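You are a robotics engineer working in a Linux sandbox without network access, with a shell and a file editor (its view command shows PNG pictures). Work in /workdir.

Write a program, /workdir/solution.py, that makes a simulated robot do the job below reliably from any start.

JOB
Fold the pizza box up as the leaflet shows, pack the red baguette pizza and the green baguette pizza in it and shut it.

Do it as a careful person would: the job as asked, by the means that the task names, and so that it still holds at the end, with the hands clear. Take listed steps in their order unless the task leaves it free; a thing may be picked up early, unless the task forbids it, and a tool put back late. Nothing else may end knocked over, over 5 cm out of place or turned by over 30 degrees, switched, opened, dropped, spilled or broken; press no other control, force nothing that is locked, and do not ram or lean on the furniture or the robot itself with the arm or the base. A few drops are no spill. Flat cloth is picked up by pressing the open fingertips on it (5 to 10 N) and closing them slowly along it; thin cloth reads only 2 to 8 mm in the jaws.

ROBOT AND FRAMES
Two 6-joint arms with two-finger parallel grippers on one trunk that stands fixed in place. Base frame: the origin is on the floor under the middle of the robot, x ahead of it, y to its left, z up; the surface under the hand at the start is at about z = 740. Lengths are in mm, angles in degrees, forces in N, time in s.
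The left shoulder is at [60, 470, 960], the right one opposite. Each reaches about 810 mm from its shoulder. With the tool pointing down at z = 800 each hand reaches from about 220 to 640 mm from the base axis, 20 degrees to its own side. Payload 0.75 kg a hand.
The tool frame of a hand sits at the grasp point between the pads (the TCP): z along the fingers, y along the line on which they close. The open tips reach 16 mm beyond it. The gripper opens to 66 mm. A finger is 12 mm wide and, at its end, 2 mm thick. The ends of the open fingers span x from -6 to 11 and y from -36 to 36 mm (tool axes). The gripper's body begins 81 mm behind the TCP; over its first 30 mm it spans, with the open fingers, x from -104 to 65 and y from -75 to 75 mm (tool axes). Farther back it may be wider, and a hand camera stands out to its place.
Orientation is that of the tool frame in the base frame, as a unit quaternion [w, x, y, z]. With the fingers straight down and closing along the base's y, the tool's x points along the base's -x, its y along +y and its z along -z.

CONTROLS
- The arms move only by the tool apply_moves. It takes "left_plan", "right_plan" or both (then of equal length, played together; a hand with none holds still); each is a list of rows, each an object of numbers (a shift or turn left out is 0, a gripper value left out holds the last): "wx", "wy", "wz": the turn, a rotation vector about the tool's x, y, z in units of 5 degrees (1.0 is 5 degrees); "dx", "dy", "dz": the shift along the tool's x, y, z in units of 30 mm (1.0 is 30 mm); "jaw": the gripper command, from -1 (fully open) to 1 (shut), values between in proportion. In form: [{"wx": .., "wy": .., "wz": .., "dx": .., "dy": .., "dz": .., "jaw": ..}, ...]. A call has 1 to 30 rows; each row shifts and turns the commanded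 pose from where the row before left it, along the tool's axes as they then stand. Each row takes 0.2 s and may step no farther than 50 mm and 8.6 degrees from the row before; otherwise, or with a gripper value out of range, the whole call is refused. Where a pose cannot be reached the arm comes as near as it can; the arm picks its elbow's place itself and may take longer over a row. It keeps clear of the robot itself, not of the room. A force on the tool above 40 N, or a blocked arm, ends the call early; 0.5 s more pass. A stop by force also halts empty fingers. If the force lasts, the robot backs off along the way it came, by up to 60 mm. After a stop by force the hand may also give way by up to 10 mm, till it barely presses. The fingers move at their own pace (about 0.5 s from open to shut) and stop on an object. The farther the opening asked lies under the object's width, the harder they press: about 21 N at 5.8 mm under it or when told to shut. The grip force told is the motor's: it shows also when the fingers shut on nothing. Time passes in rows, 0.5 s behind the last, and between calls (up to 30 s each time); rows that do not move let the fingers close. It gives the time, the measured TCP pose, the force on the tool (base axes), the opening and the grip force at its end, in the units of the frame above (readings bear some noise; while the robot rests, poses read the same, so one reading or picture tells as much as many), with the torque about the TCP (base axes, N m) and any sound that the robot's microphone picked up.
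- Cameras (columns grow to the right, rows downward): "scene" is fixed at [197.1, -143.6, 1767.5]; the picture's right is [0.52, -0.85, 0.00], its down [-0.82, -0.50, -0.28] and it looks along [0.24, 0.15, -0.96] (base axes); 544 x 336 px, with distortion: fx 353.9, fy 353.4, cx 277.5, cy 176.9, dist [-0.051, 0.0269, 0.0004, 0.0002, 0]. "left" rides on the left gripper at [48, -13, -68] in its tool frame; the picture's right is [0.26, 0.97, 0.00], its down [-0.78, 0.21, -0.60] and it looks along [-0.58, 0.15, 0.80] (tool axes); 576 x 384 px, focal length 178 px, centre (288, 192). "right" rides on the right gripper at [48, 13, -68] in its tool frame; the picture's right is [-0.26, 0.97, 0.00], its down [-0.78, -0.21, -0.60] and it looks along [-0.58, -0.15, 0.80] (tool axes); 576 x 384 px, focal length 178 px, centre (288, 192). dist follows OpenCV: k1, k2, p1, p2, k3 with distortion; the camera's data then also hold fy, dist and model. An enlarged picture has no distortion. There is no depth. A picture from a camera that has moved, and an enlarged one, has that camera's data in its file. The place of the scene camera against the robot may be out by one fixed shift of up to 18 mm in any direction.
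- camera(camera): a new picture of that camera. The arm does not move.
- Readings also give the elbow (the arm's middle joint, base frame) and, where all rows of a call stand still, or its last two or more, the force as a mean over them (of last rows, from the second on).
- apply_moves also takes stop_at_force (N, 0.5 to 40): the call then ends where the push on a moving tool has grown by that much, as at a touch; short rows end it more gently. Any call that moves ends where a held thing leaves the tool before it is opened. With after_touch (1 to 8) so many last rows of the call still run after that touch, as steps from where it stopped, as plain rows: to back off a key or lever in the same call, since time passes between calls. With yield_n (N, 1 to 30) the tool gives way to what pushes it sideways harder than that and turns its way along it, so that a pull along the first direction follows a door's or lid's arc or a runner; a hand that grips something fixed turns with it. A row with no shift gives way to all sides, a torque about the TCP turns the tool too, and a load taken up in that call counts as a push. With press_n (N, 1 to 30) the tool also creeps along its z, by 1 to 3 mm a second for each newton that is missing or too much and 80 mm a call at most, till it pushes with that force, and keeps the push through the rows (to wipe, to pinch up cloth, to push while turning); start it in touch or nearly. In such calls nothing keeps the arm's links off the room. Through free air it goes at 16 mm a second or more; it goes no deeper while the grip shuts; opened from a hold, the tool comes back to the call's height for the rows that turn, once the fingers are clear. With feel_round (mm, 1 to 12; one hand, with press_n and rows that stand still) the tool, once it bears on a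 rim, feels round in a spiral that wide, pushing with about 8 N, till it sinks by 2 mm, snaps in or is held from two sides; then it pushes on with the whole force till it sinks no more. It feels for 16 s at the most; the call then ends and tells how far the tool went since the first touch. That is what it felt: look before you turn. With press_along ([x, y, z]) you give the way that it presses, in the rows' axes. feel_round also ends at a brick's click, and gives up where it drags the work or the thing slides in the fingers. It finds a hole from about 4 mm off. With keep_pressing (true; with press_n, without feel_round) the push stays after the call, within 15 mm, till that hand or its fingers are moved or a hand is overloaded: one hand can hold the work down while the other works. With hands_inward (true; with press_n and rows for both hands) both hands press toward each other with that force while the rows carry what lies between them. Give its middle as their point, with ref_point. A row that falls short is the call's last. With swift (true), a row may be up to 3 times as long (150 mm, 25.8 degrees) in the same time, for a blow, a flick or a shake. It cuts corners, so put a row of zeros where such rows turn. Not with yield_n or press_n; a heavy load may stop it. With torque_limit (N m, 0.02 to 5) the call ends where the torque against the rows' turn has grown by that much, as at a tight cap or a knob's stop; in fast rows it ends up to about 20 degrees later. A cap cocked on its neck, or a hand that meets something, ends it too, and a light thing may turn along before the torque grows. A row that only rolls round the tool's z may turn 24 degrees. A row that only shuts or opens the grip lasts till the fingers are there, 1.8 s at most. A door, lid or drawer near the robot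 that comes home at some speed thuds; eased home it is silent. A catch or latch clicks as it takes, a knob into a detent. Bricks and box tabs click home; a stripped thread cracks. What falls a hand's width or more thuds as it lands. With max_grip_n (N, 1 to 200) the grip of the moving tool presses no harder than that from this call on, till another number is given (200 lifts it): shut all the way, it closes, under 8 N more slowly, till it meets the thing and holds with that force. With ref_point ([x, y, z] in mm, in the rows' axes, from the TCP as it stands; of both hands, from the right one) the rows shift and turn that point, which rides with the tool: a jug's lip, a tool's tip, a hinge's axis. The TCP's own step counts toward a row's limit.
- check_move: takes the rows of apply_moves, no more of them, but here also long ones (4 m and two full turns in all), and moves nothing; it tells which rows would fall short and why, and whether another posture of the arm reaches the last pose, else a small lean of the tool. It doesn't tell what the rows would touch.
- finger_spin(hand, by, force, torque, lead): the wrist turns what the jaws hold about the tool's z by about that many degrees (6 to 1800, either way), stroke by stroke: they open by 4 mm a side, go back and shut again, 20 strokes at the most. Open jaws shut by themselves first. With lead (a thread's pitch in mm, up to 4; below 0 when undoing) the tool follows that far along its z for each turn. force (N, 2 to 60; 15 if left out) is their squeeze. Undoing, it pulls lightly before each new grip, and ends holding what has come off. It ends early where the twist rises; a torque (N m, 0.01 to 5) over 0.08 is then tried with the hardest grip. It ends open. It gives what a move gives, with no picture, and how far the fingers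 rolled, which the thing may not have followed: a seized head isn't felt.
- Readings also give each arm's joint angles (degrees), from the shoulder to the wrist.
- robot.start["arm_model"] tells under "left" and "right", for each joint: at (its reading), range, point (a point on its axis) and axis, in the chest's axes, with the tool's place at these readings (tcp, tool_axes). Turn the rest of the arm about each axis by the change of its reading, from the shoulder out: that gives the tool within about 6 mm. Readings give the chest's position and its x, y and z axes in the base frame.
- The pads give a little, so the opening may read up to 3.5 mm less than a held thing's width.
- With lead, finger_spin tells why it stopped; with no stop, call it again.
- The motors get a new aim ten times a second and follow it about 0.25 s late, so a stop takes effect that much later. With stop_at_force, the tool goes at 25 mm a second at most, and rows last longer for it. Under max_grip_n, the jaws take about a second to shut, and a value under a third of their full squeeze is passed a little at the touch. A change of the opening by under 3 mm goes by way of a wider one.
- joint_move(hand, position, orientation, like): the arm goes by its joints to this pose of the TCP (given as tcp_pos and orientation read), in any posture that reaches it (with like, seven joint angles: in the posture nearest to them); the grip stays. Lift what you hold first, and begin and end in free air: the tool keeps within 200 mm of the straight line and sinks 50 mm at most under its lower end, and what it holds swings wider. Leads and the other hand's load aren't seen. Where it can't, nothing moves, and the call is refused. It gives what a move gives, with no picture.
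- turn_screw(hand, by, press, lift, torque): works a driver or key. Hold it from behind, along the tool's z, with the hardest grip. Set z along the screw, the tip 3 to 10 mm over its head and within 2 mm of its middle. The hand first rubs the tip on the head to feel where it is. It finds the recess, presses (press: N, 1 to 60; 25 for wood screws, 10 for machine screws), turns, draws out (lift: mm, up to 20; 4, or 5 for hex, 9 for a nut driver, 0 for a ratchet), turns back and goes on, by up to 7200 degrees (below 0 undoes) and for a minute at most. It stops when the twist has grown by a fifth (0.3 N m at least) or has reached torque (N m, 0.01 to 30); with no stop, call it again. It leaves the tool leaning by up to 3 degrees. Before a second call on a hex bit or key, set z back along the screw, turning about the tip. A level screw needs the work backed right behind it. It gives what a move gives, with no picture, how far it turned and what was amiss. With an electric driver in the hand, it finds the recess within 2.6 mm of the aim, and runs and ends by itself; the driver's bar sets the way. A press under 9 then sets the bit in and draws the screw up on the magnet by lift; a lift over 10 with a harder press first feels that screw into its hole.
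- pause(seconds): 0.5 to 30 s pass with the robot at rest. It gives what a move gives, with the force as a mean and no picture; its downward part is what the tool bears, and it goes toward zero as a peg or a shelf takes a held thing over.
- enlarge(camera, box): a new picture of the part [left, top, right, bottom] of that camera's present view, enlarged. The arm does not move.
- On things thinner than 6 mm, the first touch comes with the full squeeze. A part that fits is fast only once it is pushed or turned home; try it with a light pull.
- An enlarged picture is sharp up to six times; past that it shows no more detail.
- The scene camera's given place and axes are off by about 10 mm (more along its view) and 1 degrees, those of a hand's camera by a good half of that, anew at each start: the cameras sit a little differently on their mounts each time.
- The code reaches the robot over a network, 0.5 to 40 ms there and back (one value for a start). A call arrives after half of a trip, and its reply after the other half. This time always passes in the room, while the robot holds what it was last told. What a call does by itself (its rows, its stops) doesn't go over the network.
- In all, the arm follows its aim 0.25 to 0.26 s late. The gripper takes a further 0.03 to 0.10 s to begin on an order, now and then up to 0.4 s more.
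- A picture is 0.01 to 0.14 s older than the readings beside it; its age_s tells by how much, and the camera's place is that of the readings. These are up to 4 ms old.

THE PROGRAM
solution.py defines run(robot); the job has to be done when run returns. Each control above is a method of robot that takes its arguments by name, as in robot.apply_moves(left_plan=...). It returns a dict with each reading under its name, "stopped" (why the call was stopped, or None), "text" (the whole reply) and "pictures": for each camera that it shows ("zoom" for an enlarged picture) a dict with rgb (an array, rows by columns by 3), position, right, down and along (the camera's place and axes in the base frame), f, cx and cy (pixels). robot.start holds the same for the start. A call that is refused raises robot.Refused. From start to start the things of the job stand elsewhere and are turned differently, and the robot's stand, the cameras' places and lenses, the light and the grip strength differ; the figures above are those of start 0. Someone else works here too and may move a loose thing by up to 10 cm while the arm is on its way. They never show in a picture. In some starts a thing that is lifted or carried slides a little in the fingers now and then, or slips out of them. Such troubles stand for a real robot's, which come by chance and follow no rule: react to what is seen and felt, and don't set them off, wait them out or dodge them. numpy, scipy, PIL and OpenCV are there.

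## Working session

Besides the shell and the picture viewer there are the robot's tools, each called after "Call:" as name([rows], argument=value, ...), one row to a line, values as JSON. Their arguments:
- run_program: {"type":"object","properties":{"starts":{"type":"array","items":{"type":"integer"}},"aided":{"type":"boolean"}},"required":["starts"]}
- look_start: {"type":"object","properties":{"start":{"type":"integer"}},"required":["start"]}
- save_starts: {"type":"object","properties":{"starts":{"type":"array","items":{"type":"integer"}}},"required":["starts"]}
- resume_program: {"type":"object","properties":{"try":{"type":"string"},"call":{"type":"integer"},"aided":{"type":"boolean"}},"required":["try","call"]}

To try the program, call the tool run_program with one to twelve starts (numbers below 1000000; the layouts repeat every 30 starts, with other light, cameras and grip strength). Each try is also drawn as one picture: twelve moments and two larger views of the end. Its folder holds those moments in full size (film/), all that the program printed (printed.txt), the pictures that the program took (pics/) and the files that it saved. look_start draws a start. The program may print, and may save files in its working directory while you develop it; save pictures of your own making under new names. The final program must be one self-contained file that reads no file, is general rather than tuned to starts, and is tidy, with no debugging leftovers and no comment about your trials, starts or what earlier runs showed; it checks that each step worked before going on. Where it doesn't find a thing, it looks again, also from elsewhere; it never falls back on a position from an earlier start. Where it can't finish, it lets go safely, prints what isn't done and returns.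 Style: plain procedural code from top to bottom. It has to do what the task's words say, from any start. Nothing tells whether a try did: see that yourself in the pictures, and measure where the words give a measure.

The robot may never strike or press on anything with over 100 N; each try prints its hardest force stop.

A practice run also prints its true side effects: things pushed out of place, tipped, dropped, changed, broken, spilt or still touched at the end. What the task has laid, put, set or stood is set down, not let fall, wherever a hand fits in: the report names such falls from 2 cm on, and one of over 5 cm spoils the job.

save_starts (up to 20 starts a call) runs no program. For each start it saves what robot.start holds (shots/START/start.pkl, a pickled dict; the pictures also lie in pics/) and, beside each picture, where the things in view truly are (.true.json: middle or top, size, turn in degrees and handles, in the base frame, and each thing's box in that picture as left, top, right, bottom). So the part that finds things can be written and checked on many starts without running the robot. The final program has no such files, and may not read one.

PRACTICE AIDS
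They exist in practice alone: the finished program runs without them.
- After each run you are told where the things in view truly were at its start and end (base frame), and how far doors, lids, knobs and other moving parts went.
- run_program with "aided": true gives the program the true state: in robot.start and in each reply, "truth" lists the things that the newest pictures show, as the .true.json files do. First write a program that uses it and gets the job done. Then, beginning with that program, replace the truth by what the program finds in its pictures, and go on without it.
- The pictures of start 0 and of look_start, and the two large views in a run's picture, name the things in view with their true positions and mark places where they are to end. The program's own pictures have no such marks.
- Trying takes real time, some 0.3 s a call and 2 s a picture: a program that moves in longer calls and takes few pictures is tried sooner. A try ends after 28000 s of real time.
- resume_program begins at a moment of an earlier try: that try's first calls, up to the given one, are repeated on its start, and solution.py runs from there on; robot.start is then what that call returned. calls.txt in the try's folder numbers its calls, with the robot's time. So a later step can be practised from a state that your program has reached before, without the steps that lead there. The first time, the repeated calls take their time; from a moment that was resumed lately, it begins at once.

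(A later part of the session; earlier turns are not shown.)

View /tmp/p.png

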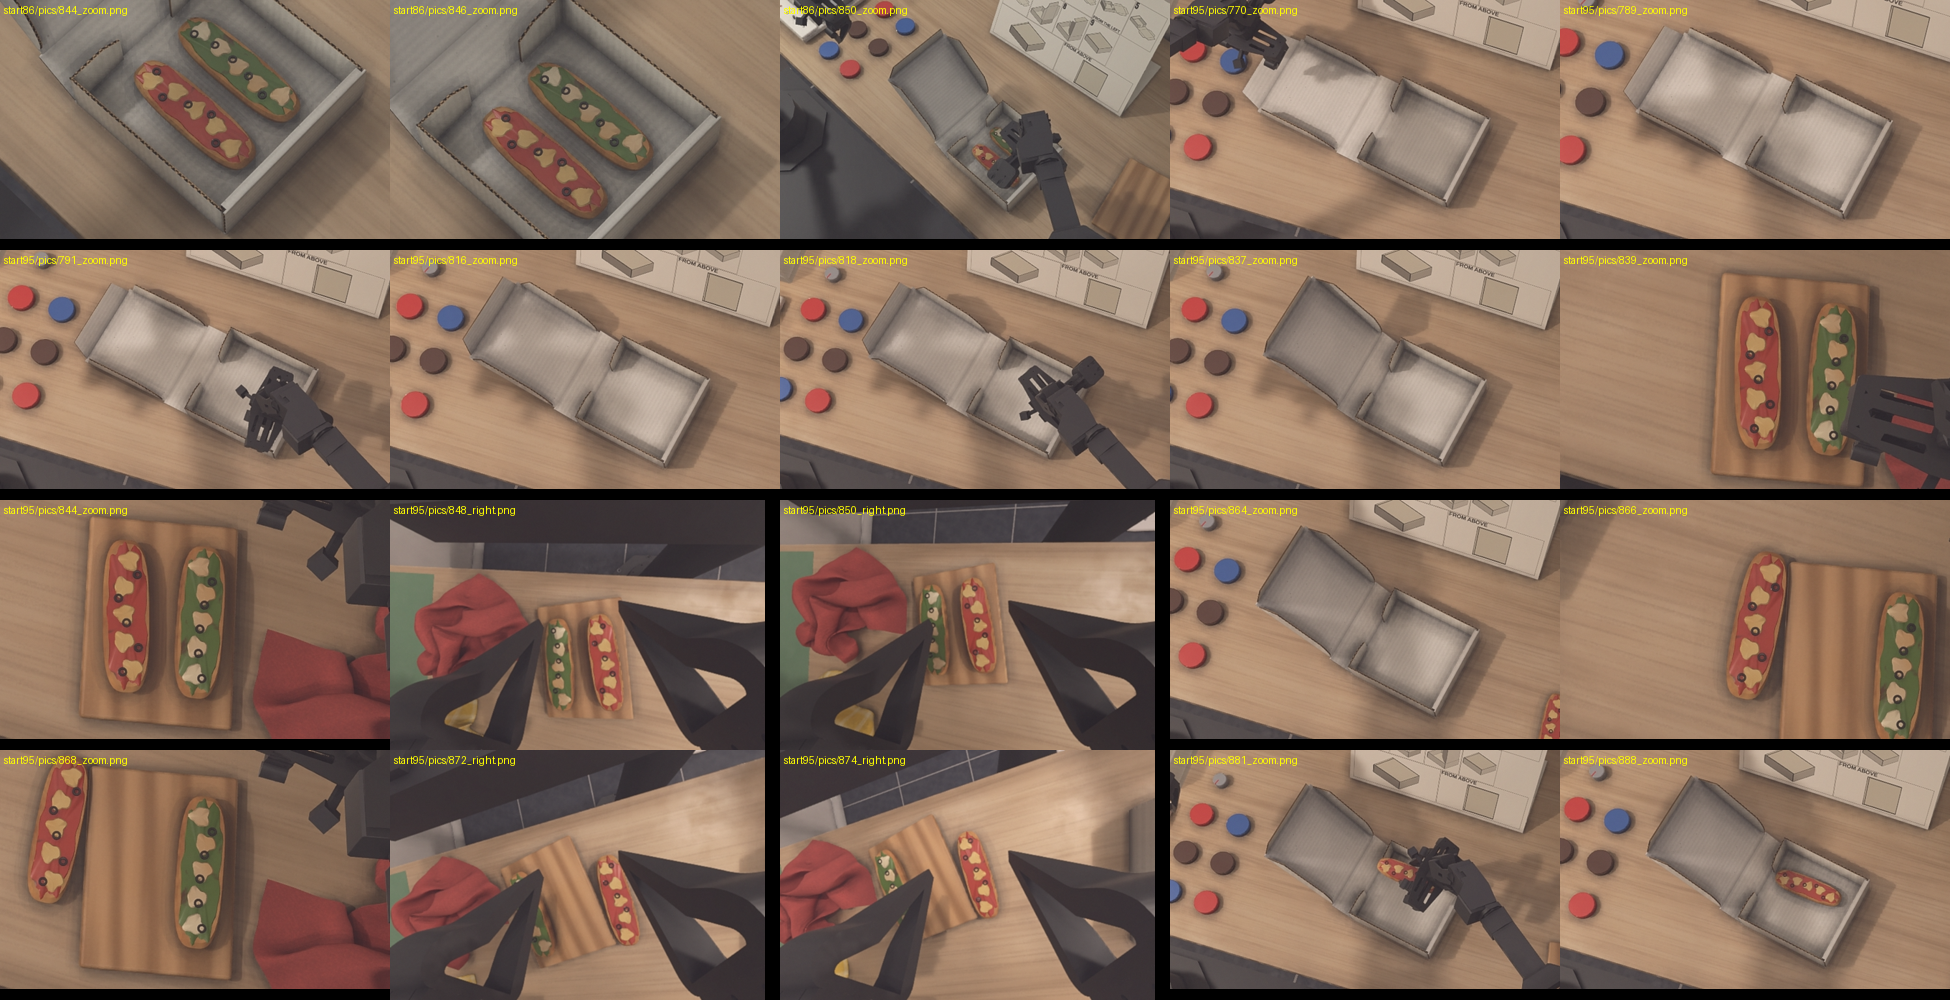

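```bash
cd /workdir && md5sum solution.py w/bak096/solution.py runs/096_*/solution.py 2>/dev/null | sort | uniq -c -w32 && python3 -m py_compile solution.py && wc -l solution.py && grep -nE "open\(|truth|pickle|imwrite|\.save\(" solution.py | head
```

```text
     14 dcf2cfc953ca0aa19109689ec4991a32  runs/096_start105/solution.py
2113 solution.py
```

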